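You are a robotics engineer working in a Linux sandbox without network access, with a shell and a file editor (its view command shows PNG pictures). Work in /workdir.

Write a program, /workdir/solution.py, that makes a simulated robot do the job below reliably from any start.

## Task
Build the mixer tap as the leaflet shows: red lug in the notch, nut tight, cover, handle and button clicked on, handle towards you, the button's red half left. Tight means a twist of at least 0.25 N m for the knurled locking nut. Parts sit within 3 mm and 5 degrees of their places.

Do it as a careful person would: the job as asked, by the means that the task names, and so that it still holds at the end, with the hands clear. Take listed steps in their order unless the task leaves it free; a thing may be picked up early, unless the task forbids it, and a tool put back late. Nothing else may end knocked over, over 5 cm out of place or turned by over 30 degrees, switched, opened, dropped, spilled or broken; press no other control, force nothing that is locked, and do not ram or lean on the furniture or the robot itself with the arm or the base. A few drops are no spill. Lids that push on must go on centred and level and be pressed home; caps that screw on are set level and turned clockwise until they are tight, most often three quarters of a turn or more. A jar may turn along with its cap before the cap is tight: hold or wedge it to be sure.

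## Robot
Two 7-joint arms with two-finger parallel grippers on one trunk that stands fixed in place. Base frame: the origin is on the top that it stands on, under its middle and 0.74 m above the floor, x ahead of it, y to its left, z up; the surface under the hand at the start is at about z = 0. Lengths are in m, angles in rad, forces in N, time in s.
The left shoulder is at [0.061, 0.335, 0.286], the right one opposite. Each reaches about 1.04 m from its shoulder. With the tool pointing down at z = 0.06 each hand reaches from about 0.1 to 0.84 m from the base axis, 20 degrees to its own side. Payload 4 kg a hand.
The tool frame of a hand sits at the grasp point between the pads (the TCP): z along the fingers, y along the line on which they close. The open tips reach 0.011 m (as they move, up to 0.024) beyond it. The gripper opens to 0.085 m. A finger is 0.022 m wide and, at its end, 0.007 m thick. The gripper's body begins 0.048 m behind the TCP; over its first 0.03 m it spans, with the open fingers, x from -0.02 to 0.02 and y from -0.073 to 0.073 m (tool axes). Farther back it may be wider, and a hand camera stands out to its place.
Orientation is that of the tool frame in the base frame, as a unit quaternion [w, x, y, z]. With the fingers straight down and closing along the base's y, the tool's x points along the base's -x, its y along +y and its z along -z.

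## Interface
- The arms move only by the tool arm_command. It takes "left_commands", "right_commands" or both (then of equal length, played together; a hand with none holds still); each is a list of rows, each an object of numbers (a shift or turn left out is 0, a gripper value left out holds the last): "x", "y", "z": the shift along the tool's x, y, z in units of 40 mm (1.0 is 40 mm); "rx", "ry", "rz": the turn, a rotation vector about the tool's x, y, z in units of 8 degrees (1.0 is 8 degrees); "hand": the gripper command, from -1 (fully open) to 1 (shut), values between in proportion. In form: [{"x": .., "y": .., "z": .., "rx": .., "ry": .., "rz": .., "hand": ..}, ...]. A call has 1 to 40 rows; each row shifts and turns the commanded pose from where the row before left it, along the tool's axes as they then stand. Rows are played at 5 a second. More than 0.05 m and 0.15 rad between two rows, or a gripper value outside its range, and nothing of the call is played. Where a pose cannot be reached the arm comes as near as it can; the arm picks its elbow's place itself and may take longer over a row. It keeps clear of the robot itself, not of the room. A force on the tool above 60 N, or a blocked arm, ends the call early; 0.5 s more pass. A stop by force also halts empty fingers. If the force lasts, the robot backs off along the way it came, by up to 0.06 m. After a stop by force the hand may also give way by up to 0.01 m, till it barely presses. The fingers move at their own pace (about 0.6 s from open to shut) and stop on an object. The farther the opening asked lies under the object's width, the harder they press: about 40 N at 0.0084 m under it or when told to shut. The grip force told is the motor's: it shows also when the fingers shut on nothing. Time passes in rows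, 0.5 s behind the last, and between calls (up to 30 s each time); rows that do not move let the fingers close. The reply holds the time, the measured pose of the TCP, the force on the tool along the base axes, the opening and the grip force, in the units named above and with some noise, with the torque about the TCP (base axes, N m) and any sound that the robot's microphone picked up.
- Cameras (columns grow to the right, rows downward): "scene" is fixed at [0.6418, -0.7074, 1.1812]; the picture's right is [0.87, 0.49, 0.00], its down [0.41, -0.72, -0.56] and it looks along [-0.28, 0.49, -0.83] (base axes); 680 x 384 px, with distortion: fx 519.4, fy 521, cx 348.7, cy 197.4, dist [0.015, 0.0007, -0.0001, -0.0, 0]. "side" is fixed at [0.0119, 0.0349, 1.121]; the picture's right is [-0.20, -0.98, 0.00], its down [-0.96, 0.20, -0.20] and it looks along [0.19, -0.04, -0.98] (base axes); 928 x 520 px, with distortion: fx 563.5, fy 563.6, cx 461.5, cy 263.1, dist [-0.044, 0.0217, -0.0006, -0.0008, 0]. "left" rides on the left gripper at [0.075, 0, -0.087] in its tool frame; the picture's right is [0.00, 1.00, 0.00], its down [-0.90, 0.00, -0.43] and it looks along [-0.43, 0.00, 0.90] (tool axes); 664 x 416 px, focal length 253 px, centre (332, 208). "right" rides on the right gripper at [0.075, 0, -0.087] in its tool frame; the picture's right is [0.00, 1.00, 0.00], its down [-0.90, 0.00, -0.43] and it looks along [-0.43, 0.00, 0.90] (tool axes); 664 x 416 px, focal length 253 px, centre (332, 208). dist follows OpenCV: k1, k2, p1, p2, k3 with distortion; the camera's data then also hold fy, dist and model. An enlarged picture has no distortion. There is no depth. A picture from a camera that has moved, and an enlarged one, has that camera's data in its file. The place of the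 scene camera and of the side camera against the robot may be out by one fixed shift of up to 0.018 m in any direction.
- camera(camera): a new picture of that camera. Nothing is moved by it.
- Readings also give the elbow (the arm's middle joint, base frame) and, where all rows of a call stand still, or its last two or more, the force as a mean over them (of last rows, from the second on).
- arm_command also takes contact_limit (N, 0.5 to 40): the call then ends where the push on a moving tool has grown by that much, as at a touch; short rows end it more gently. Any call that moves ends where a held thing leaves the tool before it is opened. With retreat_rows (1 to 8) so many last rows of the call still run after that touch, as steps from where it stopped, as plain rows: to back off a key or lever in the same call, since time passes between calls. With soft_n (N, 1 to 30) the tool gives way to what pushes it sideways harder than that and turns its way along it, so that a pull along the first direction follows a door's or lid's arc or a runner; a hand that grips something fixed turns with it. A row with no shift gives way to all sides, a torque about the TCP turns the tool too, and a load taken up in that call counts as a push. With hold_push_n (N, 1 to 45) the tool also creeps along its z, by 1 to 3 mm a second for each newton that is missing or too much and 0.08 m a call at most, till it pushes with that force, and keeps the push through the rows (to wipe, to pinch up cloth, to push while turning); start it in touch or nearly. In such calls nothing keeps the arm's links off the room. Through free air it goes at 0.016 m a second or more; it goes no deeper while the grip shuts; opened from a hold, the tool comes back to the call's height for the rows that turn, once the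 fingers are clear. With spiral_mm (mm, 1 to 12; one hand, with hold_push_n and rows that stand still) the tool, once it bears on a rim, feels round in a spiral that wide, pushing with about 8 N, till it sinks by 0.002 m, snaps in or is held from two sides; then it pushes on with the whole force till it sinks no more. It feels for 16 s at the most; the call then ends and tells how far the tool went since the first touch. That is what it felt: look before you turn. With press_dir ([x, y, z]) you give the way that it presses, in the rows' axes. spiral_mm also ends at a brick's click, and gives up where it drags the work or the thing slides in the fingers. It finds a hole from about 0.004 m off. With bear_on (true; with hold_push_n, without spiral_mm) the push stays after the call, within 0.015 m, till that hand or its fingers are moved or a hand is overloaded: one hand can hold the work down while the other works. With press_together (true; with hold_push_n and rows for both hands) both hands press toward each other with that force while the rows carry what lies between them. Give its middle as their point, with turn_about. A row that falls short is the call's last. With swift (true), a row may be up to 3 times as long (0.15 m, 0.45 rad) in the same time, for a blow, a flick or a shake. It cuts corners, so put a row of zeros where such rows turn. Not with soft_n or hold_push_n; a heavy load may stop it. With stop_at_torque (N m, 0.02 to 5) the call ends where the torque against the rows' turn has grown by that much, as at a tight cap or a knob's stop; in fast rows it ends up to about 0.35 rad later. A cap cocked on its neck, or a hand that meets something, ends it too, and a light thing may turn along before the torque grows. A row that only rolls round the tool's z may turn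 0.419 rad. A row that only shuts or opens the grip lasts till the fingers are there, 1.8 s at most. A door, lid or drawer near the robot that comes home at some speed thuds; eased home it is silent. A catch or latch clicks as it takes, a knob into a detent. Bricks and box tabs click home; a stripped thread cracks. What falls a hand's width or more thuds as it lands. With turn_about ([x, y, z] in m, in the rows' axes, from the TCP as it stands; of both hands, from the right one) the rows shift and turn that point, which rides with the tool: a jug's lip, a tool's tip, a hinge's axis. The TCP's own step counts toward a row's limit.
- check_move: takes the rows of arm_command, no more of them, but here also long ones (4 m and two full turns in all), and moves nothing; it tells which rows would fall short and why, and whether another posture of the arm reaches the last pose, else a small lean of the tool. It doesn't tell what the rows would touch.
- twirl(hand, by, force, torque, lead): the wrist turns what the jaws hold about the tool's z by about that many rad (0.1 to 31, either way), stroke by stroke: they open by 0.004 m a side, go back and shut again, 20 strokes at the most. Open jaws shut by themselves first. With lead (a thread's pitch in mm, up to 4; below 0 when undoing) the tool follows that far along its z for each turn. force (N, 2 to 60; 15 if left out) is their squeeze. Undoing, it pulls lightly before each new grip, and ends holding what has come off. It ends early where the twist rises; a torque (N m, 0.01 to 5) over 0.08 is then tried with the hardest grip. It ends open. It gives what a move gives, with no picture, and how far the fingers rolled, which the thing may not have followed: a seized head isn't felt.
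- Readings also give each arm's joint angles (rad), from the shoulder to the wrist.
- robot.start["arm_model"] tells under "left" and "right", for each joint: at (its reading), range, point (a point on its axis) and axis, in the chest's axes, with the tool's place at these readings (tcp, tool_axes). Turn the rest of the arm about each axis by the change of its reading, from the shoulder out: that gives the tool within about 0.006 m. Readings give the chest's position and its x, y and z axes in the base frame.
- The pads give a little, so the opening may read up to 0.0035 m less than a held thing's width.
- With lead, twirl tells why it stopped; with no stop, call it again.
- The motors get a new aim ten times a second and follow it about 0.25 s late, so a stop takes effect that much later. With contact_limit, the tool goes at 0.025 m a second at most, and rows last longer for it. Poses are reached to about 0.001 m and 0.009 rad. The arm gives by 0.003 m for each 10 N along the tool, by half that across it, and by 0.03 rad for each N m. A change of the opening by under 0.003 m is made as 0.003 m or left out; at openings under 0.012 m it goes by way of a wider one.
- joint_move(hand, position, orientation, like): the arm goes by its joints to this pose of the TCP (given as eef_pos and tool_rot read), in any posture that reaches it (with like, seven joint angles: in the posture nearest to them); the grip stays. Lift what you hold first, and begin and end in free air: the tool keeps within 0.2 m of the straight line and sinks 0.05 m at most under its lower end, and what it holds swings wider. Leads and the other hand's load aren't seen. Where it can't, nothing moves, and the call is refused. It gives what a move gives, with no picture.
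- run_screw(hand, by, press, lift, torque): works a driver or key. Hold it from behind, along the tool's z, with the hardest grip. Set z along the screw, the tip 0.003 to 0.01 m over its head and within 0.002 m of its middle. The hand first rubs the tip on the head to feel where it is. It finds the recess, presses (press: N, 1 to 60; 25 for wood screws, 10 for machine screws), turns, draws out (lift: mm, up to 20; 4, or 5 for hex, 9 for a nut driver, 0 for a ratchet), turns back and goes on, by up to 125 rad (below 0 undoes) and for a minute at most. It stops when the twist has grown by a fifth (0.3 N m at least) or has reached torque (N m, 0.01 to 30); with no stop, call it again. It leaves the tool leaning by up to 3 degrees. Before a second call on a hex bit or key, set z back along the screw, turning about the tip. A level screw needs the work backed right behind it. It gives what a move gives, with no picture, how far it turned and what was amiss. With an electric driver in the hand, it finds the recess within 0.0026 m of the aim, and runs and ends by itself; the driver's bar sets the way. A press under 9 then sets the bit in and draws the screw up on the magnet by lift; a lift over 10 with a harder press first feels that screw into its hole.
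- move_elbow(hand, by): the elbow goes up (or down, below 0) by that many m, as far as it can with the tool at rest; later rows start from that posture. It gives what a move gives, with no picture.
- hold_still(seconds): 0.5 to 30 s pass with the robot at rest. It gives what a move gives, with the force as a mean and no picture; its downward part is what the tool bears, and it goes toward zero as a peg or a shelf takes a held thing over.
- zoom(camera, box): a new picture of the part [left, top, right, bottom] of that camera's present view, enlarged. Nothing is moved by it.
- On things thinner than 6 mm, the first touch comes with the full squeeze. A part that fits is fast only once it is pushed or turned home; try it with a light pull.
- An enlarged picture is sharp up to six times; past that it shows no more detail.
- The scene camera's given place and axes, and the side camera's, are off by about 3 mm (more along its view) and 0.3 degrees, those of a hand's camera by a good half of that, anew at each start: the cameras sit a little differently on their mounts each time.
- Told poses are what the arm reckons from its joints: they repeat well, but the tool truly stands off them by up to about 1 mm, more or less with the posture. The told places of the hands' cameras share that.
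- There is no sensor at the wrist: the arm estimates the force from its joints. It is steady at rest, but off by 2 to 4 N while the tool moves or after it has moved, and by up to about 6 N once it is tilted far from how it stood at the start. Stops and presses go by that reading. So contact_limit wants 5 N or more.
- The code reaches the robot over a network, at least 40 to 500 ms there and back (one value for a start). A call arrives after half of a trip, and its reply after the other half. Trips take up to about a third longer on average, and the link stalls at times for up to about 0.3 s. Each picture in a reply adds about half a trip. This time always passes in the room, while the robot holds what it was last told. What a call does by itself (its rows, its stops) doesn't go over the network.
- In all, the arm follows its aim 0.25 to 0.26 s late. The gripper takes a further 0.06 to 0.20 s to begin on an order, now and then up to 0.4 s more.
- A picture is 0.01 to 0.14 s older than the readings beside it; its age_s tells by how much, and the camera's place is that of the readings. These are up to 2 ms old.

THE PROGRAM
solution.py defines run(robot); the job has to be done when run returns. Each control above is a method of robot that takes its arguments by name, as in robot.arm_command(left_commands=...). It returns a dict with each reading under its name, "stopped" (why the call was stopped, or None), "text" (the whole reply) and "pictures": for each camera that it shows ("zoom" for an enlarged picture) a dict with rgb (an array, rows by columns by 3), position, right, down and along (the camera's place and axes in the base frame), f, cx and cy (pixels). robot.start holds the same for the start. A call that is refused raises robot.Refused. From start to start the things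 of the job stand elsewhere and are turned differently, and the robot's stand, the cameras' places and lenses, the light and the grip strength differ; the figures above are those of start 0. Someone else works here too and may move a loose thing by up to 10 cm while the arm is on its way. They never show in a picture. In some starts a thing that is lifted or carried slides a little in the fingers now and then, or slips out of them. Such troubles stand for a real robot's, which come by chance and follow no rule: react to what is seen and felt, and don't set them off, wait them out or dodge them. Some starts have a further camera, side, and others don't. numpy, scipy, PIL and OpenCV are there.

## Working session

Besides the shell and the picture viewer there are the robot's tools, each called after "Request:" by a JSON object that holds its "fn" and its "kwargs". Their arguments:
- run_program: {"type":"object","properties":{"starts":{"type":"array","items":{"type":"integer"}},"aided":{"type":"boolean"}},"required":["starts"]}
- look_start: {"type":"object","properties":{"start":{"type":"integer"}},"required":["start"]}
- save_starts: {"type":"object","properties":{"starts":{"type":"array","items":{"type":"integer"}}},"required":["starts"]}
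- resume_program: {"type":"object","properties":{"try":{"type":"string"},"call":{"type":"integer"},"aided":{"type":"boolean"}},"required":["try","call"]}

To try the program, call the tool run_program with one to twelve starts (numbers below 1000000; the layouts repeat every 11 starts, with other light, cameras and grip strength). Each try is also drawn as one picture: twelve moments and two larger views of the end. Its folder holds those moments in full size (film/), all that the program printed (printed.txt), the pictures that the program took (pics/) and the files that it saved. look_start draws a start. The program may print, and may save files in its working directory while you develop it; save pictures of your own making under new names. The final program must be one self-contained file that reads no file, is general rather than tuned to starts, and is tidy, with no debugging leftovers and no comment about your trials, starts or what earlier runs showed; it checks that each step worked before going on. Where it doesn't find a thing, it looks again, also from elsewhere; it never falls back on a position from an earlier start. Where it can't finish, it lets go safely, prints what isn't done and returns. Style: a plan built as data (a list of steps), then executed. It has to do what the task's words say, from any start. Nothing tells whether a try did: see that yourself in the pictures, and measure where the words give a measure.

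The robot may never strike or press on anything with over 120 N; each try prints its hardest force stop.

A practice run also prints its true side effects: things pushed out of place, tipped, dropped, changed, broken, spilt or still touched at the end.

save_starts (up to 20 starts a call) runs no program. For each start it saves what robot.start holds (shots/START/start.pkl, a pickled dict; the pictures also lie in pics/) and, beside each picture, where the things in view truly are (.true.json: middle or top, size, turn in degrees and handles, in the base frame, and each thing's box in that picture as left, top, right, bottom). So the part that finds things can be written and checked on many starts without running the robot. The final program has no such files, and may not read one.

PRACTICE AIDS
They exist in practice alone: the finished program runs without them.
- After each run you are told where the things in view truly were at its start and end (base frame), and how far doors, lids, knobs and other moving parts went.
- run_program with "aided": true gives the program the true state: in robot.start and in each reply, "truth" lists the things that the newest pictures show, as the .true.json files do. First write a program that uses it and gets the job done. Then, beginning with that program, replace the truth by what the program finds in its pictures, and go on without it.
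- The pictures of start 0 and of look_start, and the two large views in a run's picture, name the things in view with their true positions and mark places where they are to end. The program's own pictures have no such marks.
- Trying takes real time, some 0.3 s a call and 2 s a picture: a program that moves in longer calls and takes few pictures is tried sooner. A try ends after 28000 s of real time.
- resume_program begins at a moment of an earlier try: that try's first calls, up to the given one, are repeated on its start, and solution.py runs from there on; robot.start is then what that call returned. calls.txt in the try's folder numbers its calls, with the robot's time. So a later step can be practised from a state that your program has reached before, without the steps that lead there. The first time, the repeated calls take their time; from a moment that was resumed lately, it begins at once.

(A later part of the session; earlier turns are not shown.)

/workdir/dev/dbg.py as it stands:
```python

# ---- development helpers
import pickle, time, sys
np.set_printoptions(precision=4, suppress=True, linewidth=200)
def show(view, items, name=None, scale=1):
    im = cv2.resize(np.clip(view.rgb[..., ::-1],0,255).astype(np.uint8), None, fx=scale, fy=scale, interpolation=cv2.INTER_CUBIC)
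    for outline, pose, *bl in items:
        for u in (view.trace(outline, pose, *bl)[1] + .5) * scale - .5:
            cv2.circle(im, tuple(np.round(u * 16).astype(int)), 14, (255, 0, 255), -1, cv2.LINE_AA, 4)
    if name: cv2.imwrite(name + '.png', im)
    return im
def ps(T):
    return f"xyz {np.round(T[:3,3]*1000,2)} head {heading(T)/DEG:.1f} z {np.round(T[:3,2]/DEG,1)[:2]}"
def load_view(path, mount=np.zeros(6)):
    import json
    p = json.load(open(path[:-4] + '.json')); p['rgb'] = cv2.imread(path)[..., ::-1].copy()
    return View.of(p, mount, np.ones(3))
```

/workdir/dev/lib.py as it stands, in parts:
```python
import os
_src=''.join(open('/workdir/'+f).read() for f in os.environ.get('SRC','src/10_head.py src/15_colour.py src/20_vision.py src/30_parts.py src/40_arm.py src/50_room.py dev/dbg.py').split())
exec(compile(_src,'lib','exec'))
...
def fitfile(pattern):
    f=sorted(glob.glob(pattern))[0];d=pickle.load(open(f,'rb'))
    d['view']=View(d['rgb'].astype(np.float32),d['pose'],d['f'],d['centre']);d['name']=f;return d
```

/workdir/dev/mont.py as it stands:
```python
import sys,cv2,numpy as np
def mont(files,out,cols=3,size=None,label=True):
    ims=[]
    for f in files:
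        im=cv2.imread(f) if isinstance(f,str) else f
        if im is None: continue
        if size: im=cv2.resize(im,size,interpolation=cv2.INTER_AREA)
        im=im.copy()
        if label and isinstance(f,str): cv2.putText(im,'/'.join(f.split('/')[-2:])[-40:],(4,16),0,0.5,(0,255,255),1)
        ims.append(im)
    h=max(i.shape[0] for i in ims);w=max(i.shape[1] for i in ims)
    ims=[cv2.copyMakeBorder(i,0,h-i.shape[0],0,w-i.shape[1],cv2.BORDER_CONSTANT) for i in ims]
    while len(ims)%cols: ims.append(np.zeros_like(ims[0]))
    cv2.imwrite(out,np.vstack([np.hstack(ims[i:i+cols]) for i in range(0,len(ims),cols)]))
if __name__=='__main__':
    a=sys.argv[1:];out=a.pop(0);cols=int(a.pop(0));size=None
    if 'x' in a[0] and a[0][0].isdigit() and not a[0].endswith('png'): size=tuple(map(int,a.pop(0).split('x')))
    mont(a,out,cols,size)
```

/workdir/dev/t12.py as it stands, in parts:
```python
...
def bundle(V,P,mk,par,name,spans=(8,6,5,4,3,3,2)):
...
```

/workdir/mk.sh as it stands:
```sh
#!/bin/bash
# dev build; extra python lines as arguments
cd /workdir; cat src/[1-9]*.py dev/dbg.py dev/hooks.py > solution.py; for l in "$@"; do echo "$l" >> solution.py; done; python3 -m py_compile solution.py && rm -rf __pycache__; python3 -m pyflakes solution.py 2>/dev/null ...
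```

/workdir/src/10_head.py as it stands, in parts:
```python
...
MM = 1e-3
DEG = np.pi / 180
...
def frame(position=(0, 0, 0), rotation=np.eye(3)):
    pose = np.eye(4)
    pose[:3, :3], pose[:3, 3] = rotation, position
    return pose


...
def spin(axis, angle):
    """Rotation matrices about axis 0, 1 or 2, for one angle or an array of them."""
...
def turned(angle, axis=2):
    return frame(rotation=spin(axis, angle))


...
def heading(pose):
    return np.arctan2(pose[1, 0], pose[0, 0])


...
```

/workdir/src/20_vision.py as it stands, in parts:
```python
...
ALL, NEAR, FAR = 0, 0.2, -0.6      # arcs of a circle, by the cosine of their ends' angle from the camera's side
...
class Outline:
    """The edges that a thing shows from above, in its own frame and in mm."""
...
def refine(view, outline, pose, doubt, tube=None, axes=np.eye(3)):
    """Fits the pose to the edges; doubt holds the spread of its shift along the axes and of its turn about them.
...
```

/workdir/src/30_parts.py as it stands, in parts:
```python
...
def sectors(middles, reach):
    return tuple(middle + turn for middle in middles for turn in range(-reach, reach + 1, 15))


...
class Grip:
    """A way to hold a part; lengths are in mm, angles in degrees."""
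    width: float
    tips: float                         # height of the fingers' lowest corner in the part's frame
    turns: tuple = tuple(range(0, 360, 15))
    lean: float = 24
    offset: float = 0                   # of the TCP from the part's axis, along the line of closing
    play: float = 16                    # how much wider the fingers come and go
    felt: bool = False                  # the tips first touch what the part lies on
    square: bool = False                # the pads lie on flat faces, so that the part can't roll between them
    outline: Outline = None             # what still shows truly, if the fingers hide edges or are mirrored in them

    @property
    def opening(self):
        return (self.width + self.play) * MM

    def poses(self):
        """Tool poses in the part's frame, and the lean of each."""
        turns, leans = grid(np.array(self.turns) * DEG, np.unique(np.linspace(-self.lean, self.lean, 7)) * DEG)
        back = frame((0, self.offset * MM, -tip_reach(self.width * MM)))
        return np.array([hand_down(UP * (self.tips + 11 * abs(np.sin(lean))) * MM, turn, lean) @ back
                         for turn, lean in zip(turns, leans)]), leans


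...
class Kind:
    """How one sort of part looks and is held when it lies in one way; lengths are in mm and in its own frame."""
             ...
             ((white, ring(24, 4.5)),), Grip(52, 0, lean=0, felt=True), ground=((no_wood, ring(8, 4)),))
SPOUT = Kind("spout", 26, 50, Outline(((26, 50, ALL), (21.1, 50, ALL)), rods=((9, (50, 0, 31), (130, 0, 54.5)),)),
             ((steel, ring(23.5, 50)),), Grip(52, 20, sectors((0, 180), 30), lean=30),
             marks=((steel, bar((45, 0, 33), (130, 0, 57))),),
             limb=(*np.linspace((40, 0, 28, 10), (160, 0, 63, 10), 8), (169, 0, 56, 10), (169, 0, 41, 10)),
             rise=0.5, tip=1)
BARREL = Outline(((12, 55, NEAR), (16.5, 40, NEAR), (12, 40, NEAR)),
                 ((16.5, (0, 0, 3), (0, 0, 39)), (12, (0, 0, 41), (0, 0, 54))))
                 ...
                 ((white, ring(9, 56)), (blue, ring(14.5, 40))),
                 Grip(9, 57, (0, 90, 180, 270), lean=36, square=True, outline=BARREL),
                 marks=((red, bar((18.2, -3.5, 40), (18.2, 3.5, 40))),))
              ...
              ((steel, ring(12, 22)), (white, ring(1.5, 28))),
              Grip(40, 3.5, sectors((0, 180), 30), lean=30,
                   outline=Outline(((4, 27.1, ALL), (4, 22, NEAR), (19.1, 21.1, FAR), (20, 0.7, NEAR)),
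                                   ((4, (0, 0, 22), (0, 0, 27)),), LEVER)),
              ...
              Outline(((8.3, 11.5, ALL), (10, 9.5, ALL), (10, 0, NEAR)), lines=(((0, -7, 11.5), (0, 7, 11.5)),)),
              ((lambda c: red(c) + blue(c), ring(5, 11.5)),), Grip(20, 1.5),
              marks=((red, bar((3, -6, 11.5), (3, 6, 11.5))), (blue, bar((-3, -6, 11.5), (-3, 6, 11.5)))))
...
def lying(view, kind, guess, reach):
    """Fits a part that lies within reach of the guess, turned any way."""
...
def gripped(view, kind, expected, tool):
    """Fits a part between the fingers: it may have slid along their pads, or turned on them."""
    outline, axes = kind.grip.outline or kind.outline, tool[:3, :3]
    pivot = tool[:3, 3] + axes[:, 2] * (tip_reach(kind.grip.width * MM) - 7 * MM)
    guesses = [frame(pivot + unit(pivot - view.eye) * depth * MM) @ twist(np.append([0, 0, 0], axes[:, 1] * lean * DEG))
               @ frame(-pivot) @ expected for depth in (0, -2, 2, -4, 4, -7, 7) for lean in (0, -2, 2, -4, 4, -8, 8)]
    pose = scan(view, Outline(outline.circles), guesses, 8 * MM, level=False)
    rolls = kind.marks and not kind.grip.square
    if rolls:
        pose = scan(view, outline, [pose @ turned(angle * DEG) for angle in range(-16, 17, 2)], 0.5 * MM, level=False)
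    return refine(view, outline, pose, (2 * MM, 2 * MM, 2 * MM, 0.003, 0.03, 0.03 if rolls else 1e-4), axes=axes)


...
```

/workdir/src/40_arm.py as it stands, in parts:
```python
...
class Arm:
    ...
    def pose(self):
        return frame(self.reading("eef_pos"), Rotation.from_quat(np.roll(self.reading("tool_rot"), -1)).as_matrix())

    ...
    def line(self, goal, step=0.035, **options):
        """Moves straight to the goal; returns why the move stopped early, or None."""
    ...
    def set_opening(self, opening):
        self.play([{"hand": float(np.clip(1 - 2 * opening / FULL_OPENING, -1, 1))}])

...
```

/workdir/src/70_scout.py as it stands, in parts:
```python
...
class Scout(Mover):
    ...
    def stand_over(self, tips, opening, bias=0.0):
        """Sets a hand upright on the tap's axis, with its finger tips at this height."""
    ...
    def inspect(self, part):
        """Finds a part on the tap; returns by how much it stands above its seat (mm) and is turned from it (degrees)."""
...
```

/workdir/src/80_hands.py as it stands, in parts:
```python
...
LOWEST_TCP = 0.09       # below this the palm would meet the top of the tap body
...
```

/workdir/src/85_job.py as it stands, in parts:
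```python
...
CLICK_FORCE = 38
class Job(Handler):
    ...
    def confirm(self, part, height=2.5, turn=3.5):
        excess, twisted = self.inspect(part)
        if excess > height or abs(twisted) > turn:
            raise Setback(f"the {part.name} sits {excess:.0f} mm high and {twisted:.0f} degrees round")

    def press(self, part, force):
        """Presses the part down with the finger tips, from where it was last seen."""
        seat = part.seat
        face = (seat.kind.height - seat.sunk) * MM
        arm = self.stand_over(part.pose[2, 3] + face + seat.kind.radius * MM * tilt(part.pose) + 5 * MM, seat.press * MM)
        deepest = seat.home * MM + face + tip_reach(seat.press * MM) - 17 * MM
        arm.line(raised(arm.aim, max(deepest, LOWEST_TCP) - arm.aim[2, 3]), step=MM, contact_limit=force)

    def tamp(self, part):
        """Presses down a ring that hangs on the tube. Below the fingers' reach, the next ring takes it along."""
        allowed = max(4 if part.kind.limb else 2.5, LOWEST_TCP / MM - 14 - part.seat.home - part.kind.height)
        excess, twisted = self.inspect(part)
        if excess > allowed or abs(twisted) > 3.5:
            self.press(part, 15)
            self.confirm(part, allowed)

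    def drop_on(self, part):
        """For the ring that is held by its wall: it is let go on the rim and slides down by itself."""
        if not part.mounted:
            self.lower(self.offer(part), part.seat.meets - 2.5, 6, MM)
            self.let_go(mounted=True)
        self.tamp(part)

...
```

View /workdir/my/m.png

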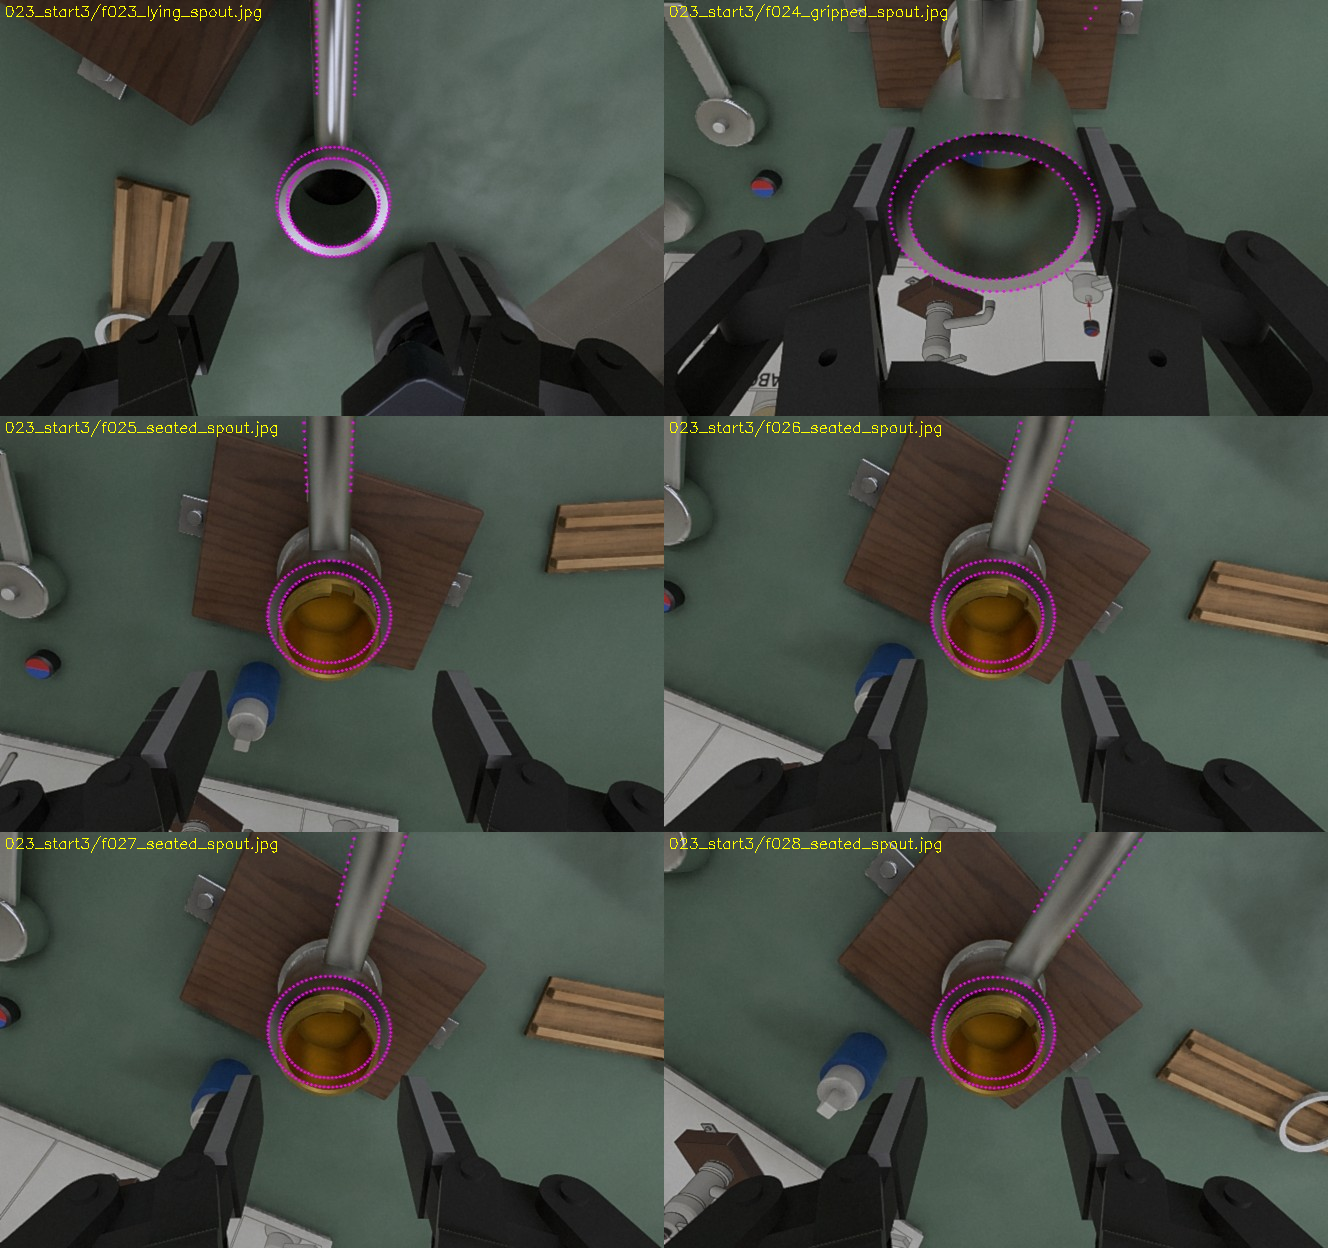

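```bash
cd /workdir; cat dev/t12.py; cat > dev/t16.py <<'E'
import sys
sys.path.insert(0,'/workdir/dev')
from lib import *
D=[fitfile(f) for f in sorted(glob.glob('/workdir/runs/023*/f*seated_spout.pkl')+glob.glob('/workdir/runs/016*/f*seated_spout.pkl'))]
D2=[fitfile(f) for f in sorted(glob.glob('/workdir/runs/022*/f*lying_spout.pkl'))[:24:2]]
for d in D2: d['fit']=lying(d['view'],SPOUT,d['guess'],.014).pose
for r in (7.5,8,8.5,9):
  for dz in (-2,0,2):
    o=Outline(SPOUT.outline.circles,rods=((r,(35,0,26.6+dz),(130,0,54.5+dz)),))
    out=[]
    for d in D:
        P,q=refine(d['view'],o,d['fit'],(.3*MM,.3*MM,2*MM,.01,.01,.05),np.append(d['guess'][:2,3],[.118,.0205]));out.append((q,P[2,3]*1000))
    out=np.array(out)
    q2=[refine(d['view'],o,d['fit'],(3*MM,3*MM,.3*MM,.02,.02,.05))[1] for d in D2]
    print(r,dz,out.mean(0),out[:,1].std(),np.mean(q2))
E
python3 dev/t16.py
```

```text
exec(open('/workdir/dev/lib.py').read())
from mont import mont
D=pickle.load(open('runs/018_start0/views.pkl','rb'))
def bundle(V,P,mk,par,name,spans=(8,6,5,4,3,3,2)):
    par=np.array([0,0,0]+list(par),float)
    T=lambda p:frame([p[0]*MM,p[1]*MM,0])@P@turned(p[2]*DEG)
    for span in spans:
        rows=[];rhs=[];W=[]
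        for v in V:
            e=np.linalg.solve(T(par),np.append(v.eye,1))[:3]
            p1=v.project(carried(T(par),mk(par[3:]).seen_from(e)[0]))
            pts,px,nr=v.trace(mk(par[3:]),T(par));off,tr=v.nearest_edges(px,nr,span);J=[]
            for k in range(len(par)):
                q=par.copy();q[k]+=.001;p2=v.project(carried(T(q),mk(q[3:]).seen_from(e)[0]))
                J.append(np.zeros(len(px)) if len(p1)!=len(p2) else (((p2-p1)[v.holds(p1)])*nr).sum(-1)/.001)
            rows.append(np.array(J).T);rhs.append(off);W.append(tr/(1+(2*off/span)**2))
        R=np.vstack(rows);r=np.hstack(rhs);w=np.hstack(W)
        par+=np.linalg.solve(R.T*w@R+np.eye(len(par))*1,R.T*w@r)
    print(name,np.round(par,2),'rms',np.sqrt((w*r*r).sum()/w.sum()).round(2));return mk(par[3:]),T(par)
ims=[]
for name in ('cartridge','button'):
    P,vs=D[name];P=P.copy();P[2,3]=0
    V=[View(v['rgb'].astype(np.float32),v['pose'],v['f'],v['centre']) for v in vs]
    if name=='cartridge':
        mk=lambda p:Outline(((p[0],p[1],ALL),(p[2],p[3],NEAR),(p[4],p[3],NEAR),(p[7],p[8],NEAR)),((p[2],(0,0,3),(0,0,39)),(p[4],(0,0,41),(0,0,54))),rectangle(p[5],p[5],p[6]))
        o,T=bundle(V,P,mk,[12,54.5,16.5,40,12.2,4.4,72,11,55.5],name)
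    else:
        mk=lambda p:Outline(((p[0],p[1],ALL),(p[2],p[3],ALL),(p[4],p[5],NEAR)),lines=(((0,-7,p[1]),(0,7,p[1])),))
        o,T=bundle(V,P,mk,[8.25,11.3,10,9.3,10,0],name)
    ims+=[show(v,[(o,T)]) for v in V]
mont(ims[:6]+ims[6:9],'my/m.png',3)
7.5 -2 [ 0.7282 53.0384] 0.3407729036479078 0.8848914121000204
7.5 0 [ 0.7384 53.0089] 0.3072155649709887 0.9184543149366879
7.5 2 [ 0.7405 52.9567] 0.30651008903981986 0.9244664947618239
8 -2 [ 0.7235 53.0056] 0.24680777383396155 0.8747434657776786
8 0 [ 0.7473 53.0026] 0.23747771757233027 0.8387076735521931
8 2 [ 0.7654 52.9976] 0.26101084431434796 0.8120519714539866
8.5 -2 [ 0.7418 52.9927] 0.3859120743482075 0.8905399354268394
8.5 0 [ 0.7409 52.9856] 0.3420017077639115 0.9006535224934443
8.5 2 [ 0.7271 52.9344] 0.30884216781791024 0.9033713670936572
9 -2 [ 0.7349 52.9667] 0.3176234815696657 0.8938832820014572
9 0 [ 0.7194 52.9386] 0.30473291721692386 0.8785126560380379
9 2 [ 0.6993 52.923 ] 0.30517218337391516 0.8551780303394678
```

```bash
cd /workdir; cat > dev/t16.py <<'E'
import sys
sys.path.insert(0,'/workdir/dev')
from lib import *
from mont import mont
exec(open('/workdir/dev/t12.py').read().split('def bundle')[1].split('ims=[]')[0].join(['def bundle','']).replace('pts,px,nr=','pts,px,nr,_='))
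D=[fitfile(f) for f in sorted(glob.glob('/workdir/runs/023*/f*seated_spout.pkl'))]
P=D[0]['fit'].copy();P[:3,:3]=spin(2,heading(P));P[2,3]=.0515
mk=lambda p:Outline(((p[0],p[1],NEAR),(p[2],p[1],NEAR)),rods=((p[3],(35,0,p[4]),(130,0,p[5])),))
o,T=bundle([d['view'] for d in D],P,mk,[26,50,21.1,8,27,55],'seated',(4,3,3,2,2))
D2=[fitfile(f) for f in sorted(glob.glob('/workdir/runs/022*/f*lying_spout.pkl'))[:24:2]]
P=lying(D2[0]['view'],SPOUT,D2[0]['guess'],.014).pose;P=frame(P[:3,3]*[1,1,0],spin(2,heading(P)))@SPOUT.stance
mk2=lambda p:Outline(((p[0],p[1],ALL),(p[2],p[1],ALL)),rods=((p[3],(35,0,p[4]),(130,0,p[5])),))
o2,T2=bundle([d['view'] for d in D2],P,mk2,[26,50,21.1,8,27,55],'lying',(4,3,3,2,2))
mont([show(D[0]['view'],[(o,T)],scale=2)[:700,300:1000],show(D2[1]['view'],[(o2,T2)],scale=2)[:700,500:1200]],'my/m.png',2)
E
python3 dev/t16.py
```

```text
seated [ 0.82  0.34 -0.54 26.38 49.02 21.47  7.89 26.91 45.98] rms 0.56
lying [ 0.53 -0.91  0.34 26.35 50.1  20.79  7.36 29.86 60.63] rms 0.26
```

View /workdir/my/m.png

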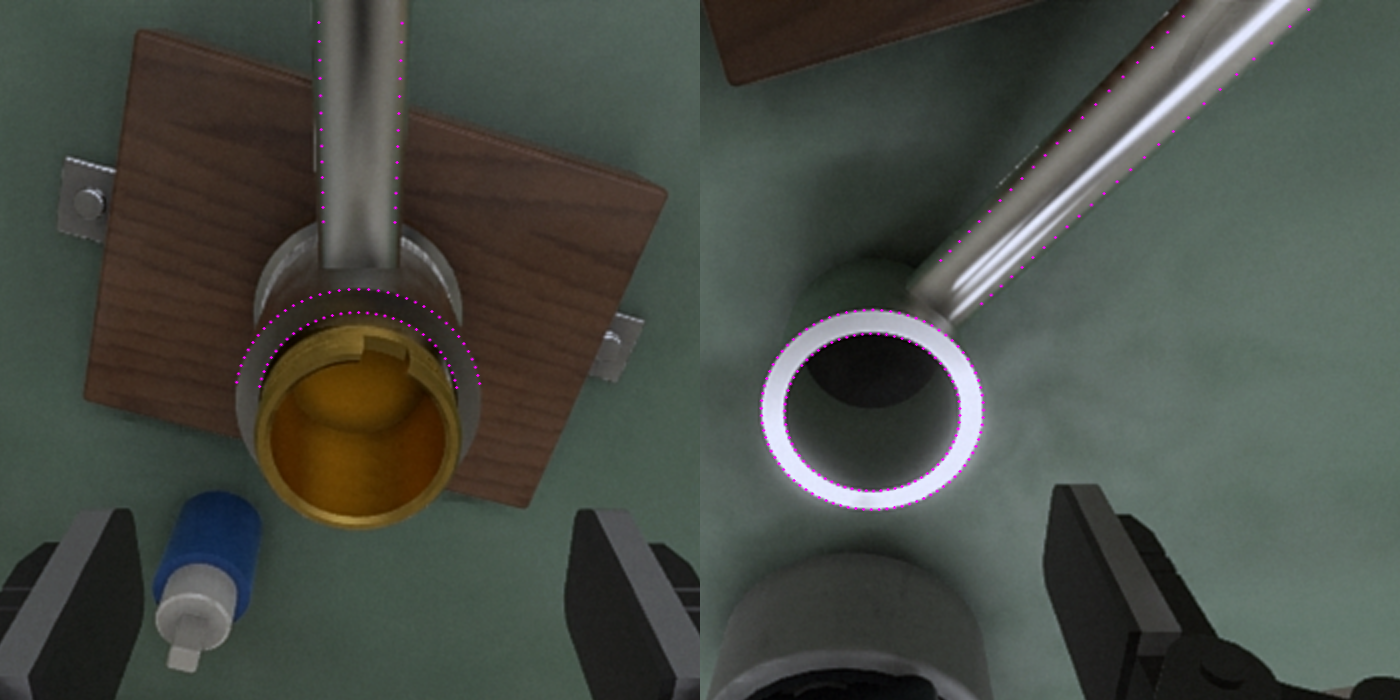

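```bash
cd /workdir; python3 - <<'E'
p='src/30_parts.py';s=open(p).read()
s=s.replace('''SPOUT = Kind("spout", 26, 50, Outline(((26, 50, ALL), (21.1, 50, ALL)), rods=((9, (50, 0, 31), (130, 0, 54.5)),)),''','''SPOUT = Kind("spout", 26, 50, Outline(((26.2, 50, ALL), (21.2, 50, ALL)), rods=((8.5, (37, 0, 27), (130, 0, 54.5)),)),''')
s=s.replace("    square: bool = False                # the pads lie on flat faces, so that the part can't roll between them\n","    rolls: bool = False                 # the part may roll between the pads, and the hand's camera can see it\n")
s=s.replace("lean=36, square=True, outline=BARREL","lean=36, outline=BARREL")
s=s.replace("Grip(40, 3.5, sectors((0, 180), 30), lean=30,\n","Grip(40, 3.5, sectors((0, 180), 30), lean=30, rolls=True,\n")
s=s.replace("Grip(20, 1.5),","Grip(20, 1.5, rolls=True),")
s=s.replace('''    rolls = kind.marks and not kind.grip.square
    if rolls:''','''    rolls = kind.grip.rolls
    if rolls:''')
open(p,'w').write(s)
p='src/85_job.py';s=open(p).read()
a=s.index('    def tamp(');b=s.index('    def drop_on(')
s=s[:a]+'''    def turn_home(self, part):
        """Looks at a mounted part and turns it to its heading; returns by how much it stands above its seat."""
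        excess, twisted = self.inspect(part)
        if abs(twisted) > 2:
            grip = part.seat.kind.grip
            arm = self.stand_over(part.pose[2, 3] + (grip.tips + 1) * MM, grip.opening)
            arm.set_opening(grip.width * MM - 2 * MM)
            arm.line(arm.aim @ turned(twisted * DEG))
            arm.set_opening(grip.opening)
            self.confirm(part, height=np.inf)
        return excess

    def tamp(self, part):
        """Presses down a ring that hangs on the tube. Below the fingers' reach, the next ring takes it along."""
        allowed = max(3, LOWEST_TCP / MM - 14 - part.seat.home - part.kind.height)
        if self.turn_home(part) > allowed:
            self.press(part, 15)
            self.confirm(part, allowed)

'''+s[b:]
s=s.replace('''        self.inspect(part)
        self.press(part, CLICK_FORCE)''','''        self.turn_home(part)
        self.press(part, CLICK_FORCE)''')
open(p,'w').write(s)
E
./mk.sh "RESUME=('runs/023_start3',6)"; grep -n "^ *12[5-9]" runs/023_start3/calls.txt; sed -n 120,132p runs/023_start3/calls.txt | cut -c1-150
```

```text
125:125 216.8 s arm_command
126:126 217.9 s arm_command
127:127 219.3 s arm_command
128:128 219.5 s zoom
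129:129 221.9 s arm_command
120 208.6 s joint_move
121 210.5 s arm_command
122 210.7 s zoom
123 212.0 s arm_command
124 214.3 s arm_command
125 216.8 s arm_command
126 217.9 s arm_command
127 219.3 s arm_command
128 219.5 s zoom
129 221.9 s arm_command
130 224.1 s joint_move
131 224.2 s check_move
132 228.8 s joint_move
```

Request:
{"fn": "resume_program", "kwargs": {"try": "023_start3", "call": 127}}

```text
start 3: the program ran to its end; ended at 684 s after 226 calls; force stops 0; side effects: none; picture: runs/024_start3/film.png
truly, at the start (base frame, m): base gasket middle [0.139, 0.23, 0.016], turned -74.0 degrees; plinth ring middle [0.397, 0.176, 0.007], turned -11.0 degrees; slide ring middle [0.163, 0.148, 0.016], turned -74.0 degrees; swivel spout middle [0.17, -0.101, 0.036], turned 37.0 degrees; slide ring middle [0.187, 0.065, 0.016], turned -74.0 degrees; valve cartridge middle [0.366, -0.124, 0.036], turned 90.0 degrees; knurled locking nut middle [0.433, 0.277, 0.008], turned 148.0 degrees; dome cover middle [0.415, -0.37, 0.012], turned -163.0 degrees; tap handle middle [0.293, -0.286, 0.017], turned -90.0 degrees; hot and cold button middle [0.393, -0.281, 0.006], turned 3.0 degrees; tap carton middle [0.63, 0.37, 0.035], turned -86.0 degrees; mixer tap leaflet middle [0.572, -0.181, 0.133], turned -91.0 degrees; ring rest middle [0.163, 0.148, 0.007], turned -74.0 degrees
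truly, at the end (base frame, m): base gasket middle [0.255, -0.1, 0.032], turned -17.0 degrees; plinth ring middle [0.255, -0.1, 0.041], turned -7.0 degrees; slide ring middle [0.255, -0.1, 0.104], turned -141.0 degrees; swivel spout middle [0.177, -0.1, 0.087], turned -89.0 degrees; slide ring middle [0.254, -0.101, 0.049], turned 14.0 degrees; valve cartridge middle [0.254, -0.1, 0.116], turned -90.0 degrees; knurled locking nut middle [0.255, -0.1, 0.115], turned 114.0 degrees; dome cover middle [0.255, -0.1, 0.12], turned -163.0 degrees; tap handle middle [0.221, -0.1, 0.153], turned -90.0 degrees; hot and cold button middle [0.256, -0.1, 0.164], turned -89.0 degrees; mixer tap leaflet middle [0.572, -0.181, 0.133], turned -91.0 degrees; ring rest middle [0.168, 0.148, 0.007], turned -71.0 degrees; prop block middle [0.225, -0.423, 0.017], turned -90.0 degrees
640 r arm_c1 [0.15] p[ 393.6 -281.6  289.9] F[-0.6 -1.1  1.6] w36.8 
   #199 t642 r arm_c6  p[ 393.9 -281.6   95. ] F[-0.5  0.6  1.9] w36.8 
    f028_lying_button q 1.01 xyz [ 391.78 -281.17   -0.14] head -177.5 z [-0.  0.] | d [-1.9  0.5 -0.1] 0.1deg
   #201 t643 r arm_c3  p[ 391.5 -281.3   39.8] F[-0.4 -0.4  1.3] w36.8 
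   #202 t645 r arm_c4 {'contact_limit': 6} p[ 391.2 -281.2   25.3] F[-0.8  0.1  1.2] w36.8 
   #203 t646 r arm_c1 [0.81] p[ 391.1 -281.2   25.3] F[-1.  -0.2  1. ] w20.0 
   #204 t648 r arm_c5  p[ 391.8 -281.1   60.8] F[-0.3 -1.3  0.9] w20.0 
   #205 t650 r arm_c10  p[ 392.  -281.3  289.9] F[0.9 0.1 1.3] w20.0 
   #206 t652 l arm_c3  p[255.4 -98.5 289.2] F[-0.6 -0.2 -1.1] w16.8 
   #207 t654 l joint0  p[289.9 138.1 370. ] F[-0.5 -0.3 -0.8] w16.8 
   #209 t662 r joint0  p[254.4 -99.8 289.5] F[-0.4 -1.3  1.7] w20.0 
  take right cost 0.14 yaw -15 lean 0 swivel -0.00
   #210 t663 r arm_c4  p[253.9 -99.9 207.6] F[-2.  -1.1  1.3] w20.0 
    f029_gripped_button q 0.74 xyz [253.68 -99.93 181.81] head 90.4 z [-0.3 -0.1] | d [-0.2  0.6 -0.3] 0.3deg
   #212 t664 r arm_c1  p[ 254.5 -100.5  196.1] F[ 0.9 -1.4  1.5] w20.0 
   #213 t667 r arm_c8 {'contact_limit': 7} p[ 254.9 -100.3  184.7] F[ 0.1 -0.1  2.7] w20.0 stopped in row 8 (right hand): TOUCH
  lower to 156.0 -> 158.8
   #214 t668 r arm_c1 [0.15] p[ 254.9 -100.4  184.6] F[-0.2 -0.2  1.8] w36.0 
   #215 t669 r arm_c2  p[ 254.2 -100.7  220.4] F[-0.6 -0.6  1.5] w36.0 
    f030_seated_button q 0.86 xyz [ 254.42 -100.19  157.67] head 90.6 z [ 0.4 -0.1] | d [ 0.3  0.4 -1.4] 0.6deg
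  inspect button -1.4 mm 0.4 deg
   #217 t671 r arm_c3  p[ 254.8 -100.2  290.1] F[-0.3 -1.1  1. ] w36.0 
   #219 t672 r joint0  p[ 254.  -100.4  290.2] F[-0.6 -1.3  1.3] w36.0 
  take right cost 0.02 yaw 0 lean 0 swivel -0.00
   #220 t674 r arm_c1 [1.0] p[ 254.  -100.4  290. ] F[-0.9 -1.3  1.1] w0.0 
   #221 t675 r arm_c3  p[ 253.7 -100.8  218.7] F[ 1.3 -0.5  1. ] w0.0 
   #222 t676 r arm_c1  p[ 253.8 -100.7  198.7] F[-0.1 -1.6  1.8] w0.0 
   #223 t681 r arm_c21 {'contact_limit': 38} p[ 254.2 -100.1  192.9] F[-1.3 -2.   4.8] w0.0 heard: snap stopped in row 21 (right hand): TOUCH
   #224 t682 r arm_c2  p[ 254.  -100.5  220.1] F[ 0.  -1.1  0. ] w0.0 
    f031_seated_button q 0.77 xyz [ 254.5  -100.07  156.56] head 89.7 z [ 0.3 -0.1] | d [ 0.4  0.5 -2.5] 0.6deg
  inspect button -2.5 mm -0.5 deg
=== 13 hands clear (call 225, t 682, real 202)
   #226 t684 r arm_c3  p[ 253.8 -101.3  289.8] F[-1.5 -1.4  1.2] w0.0 
The tap is built.
```

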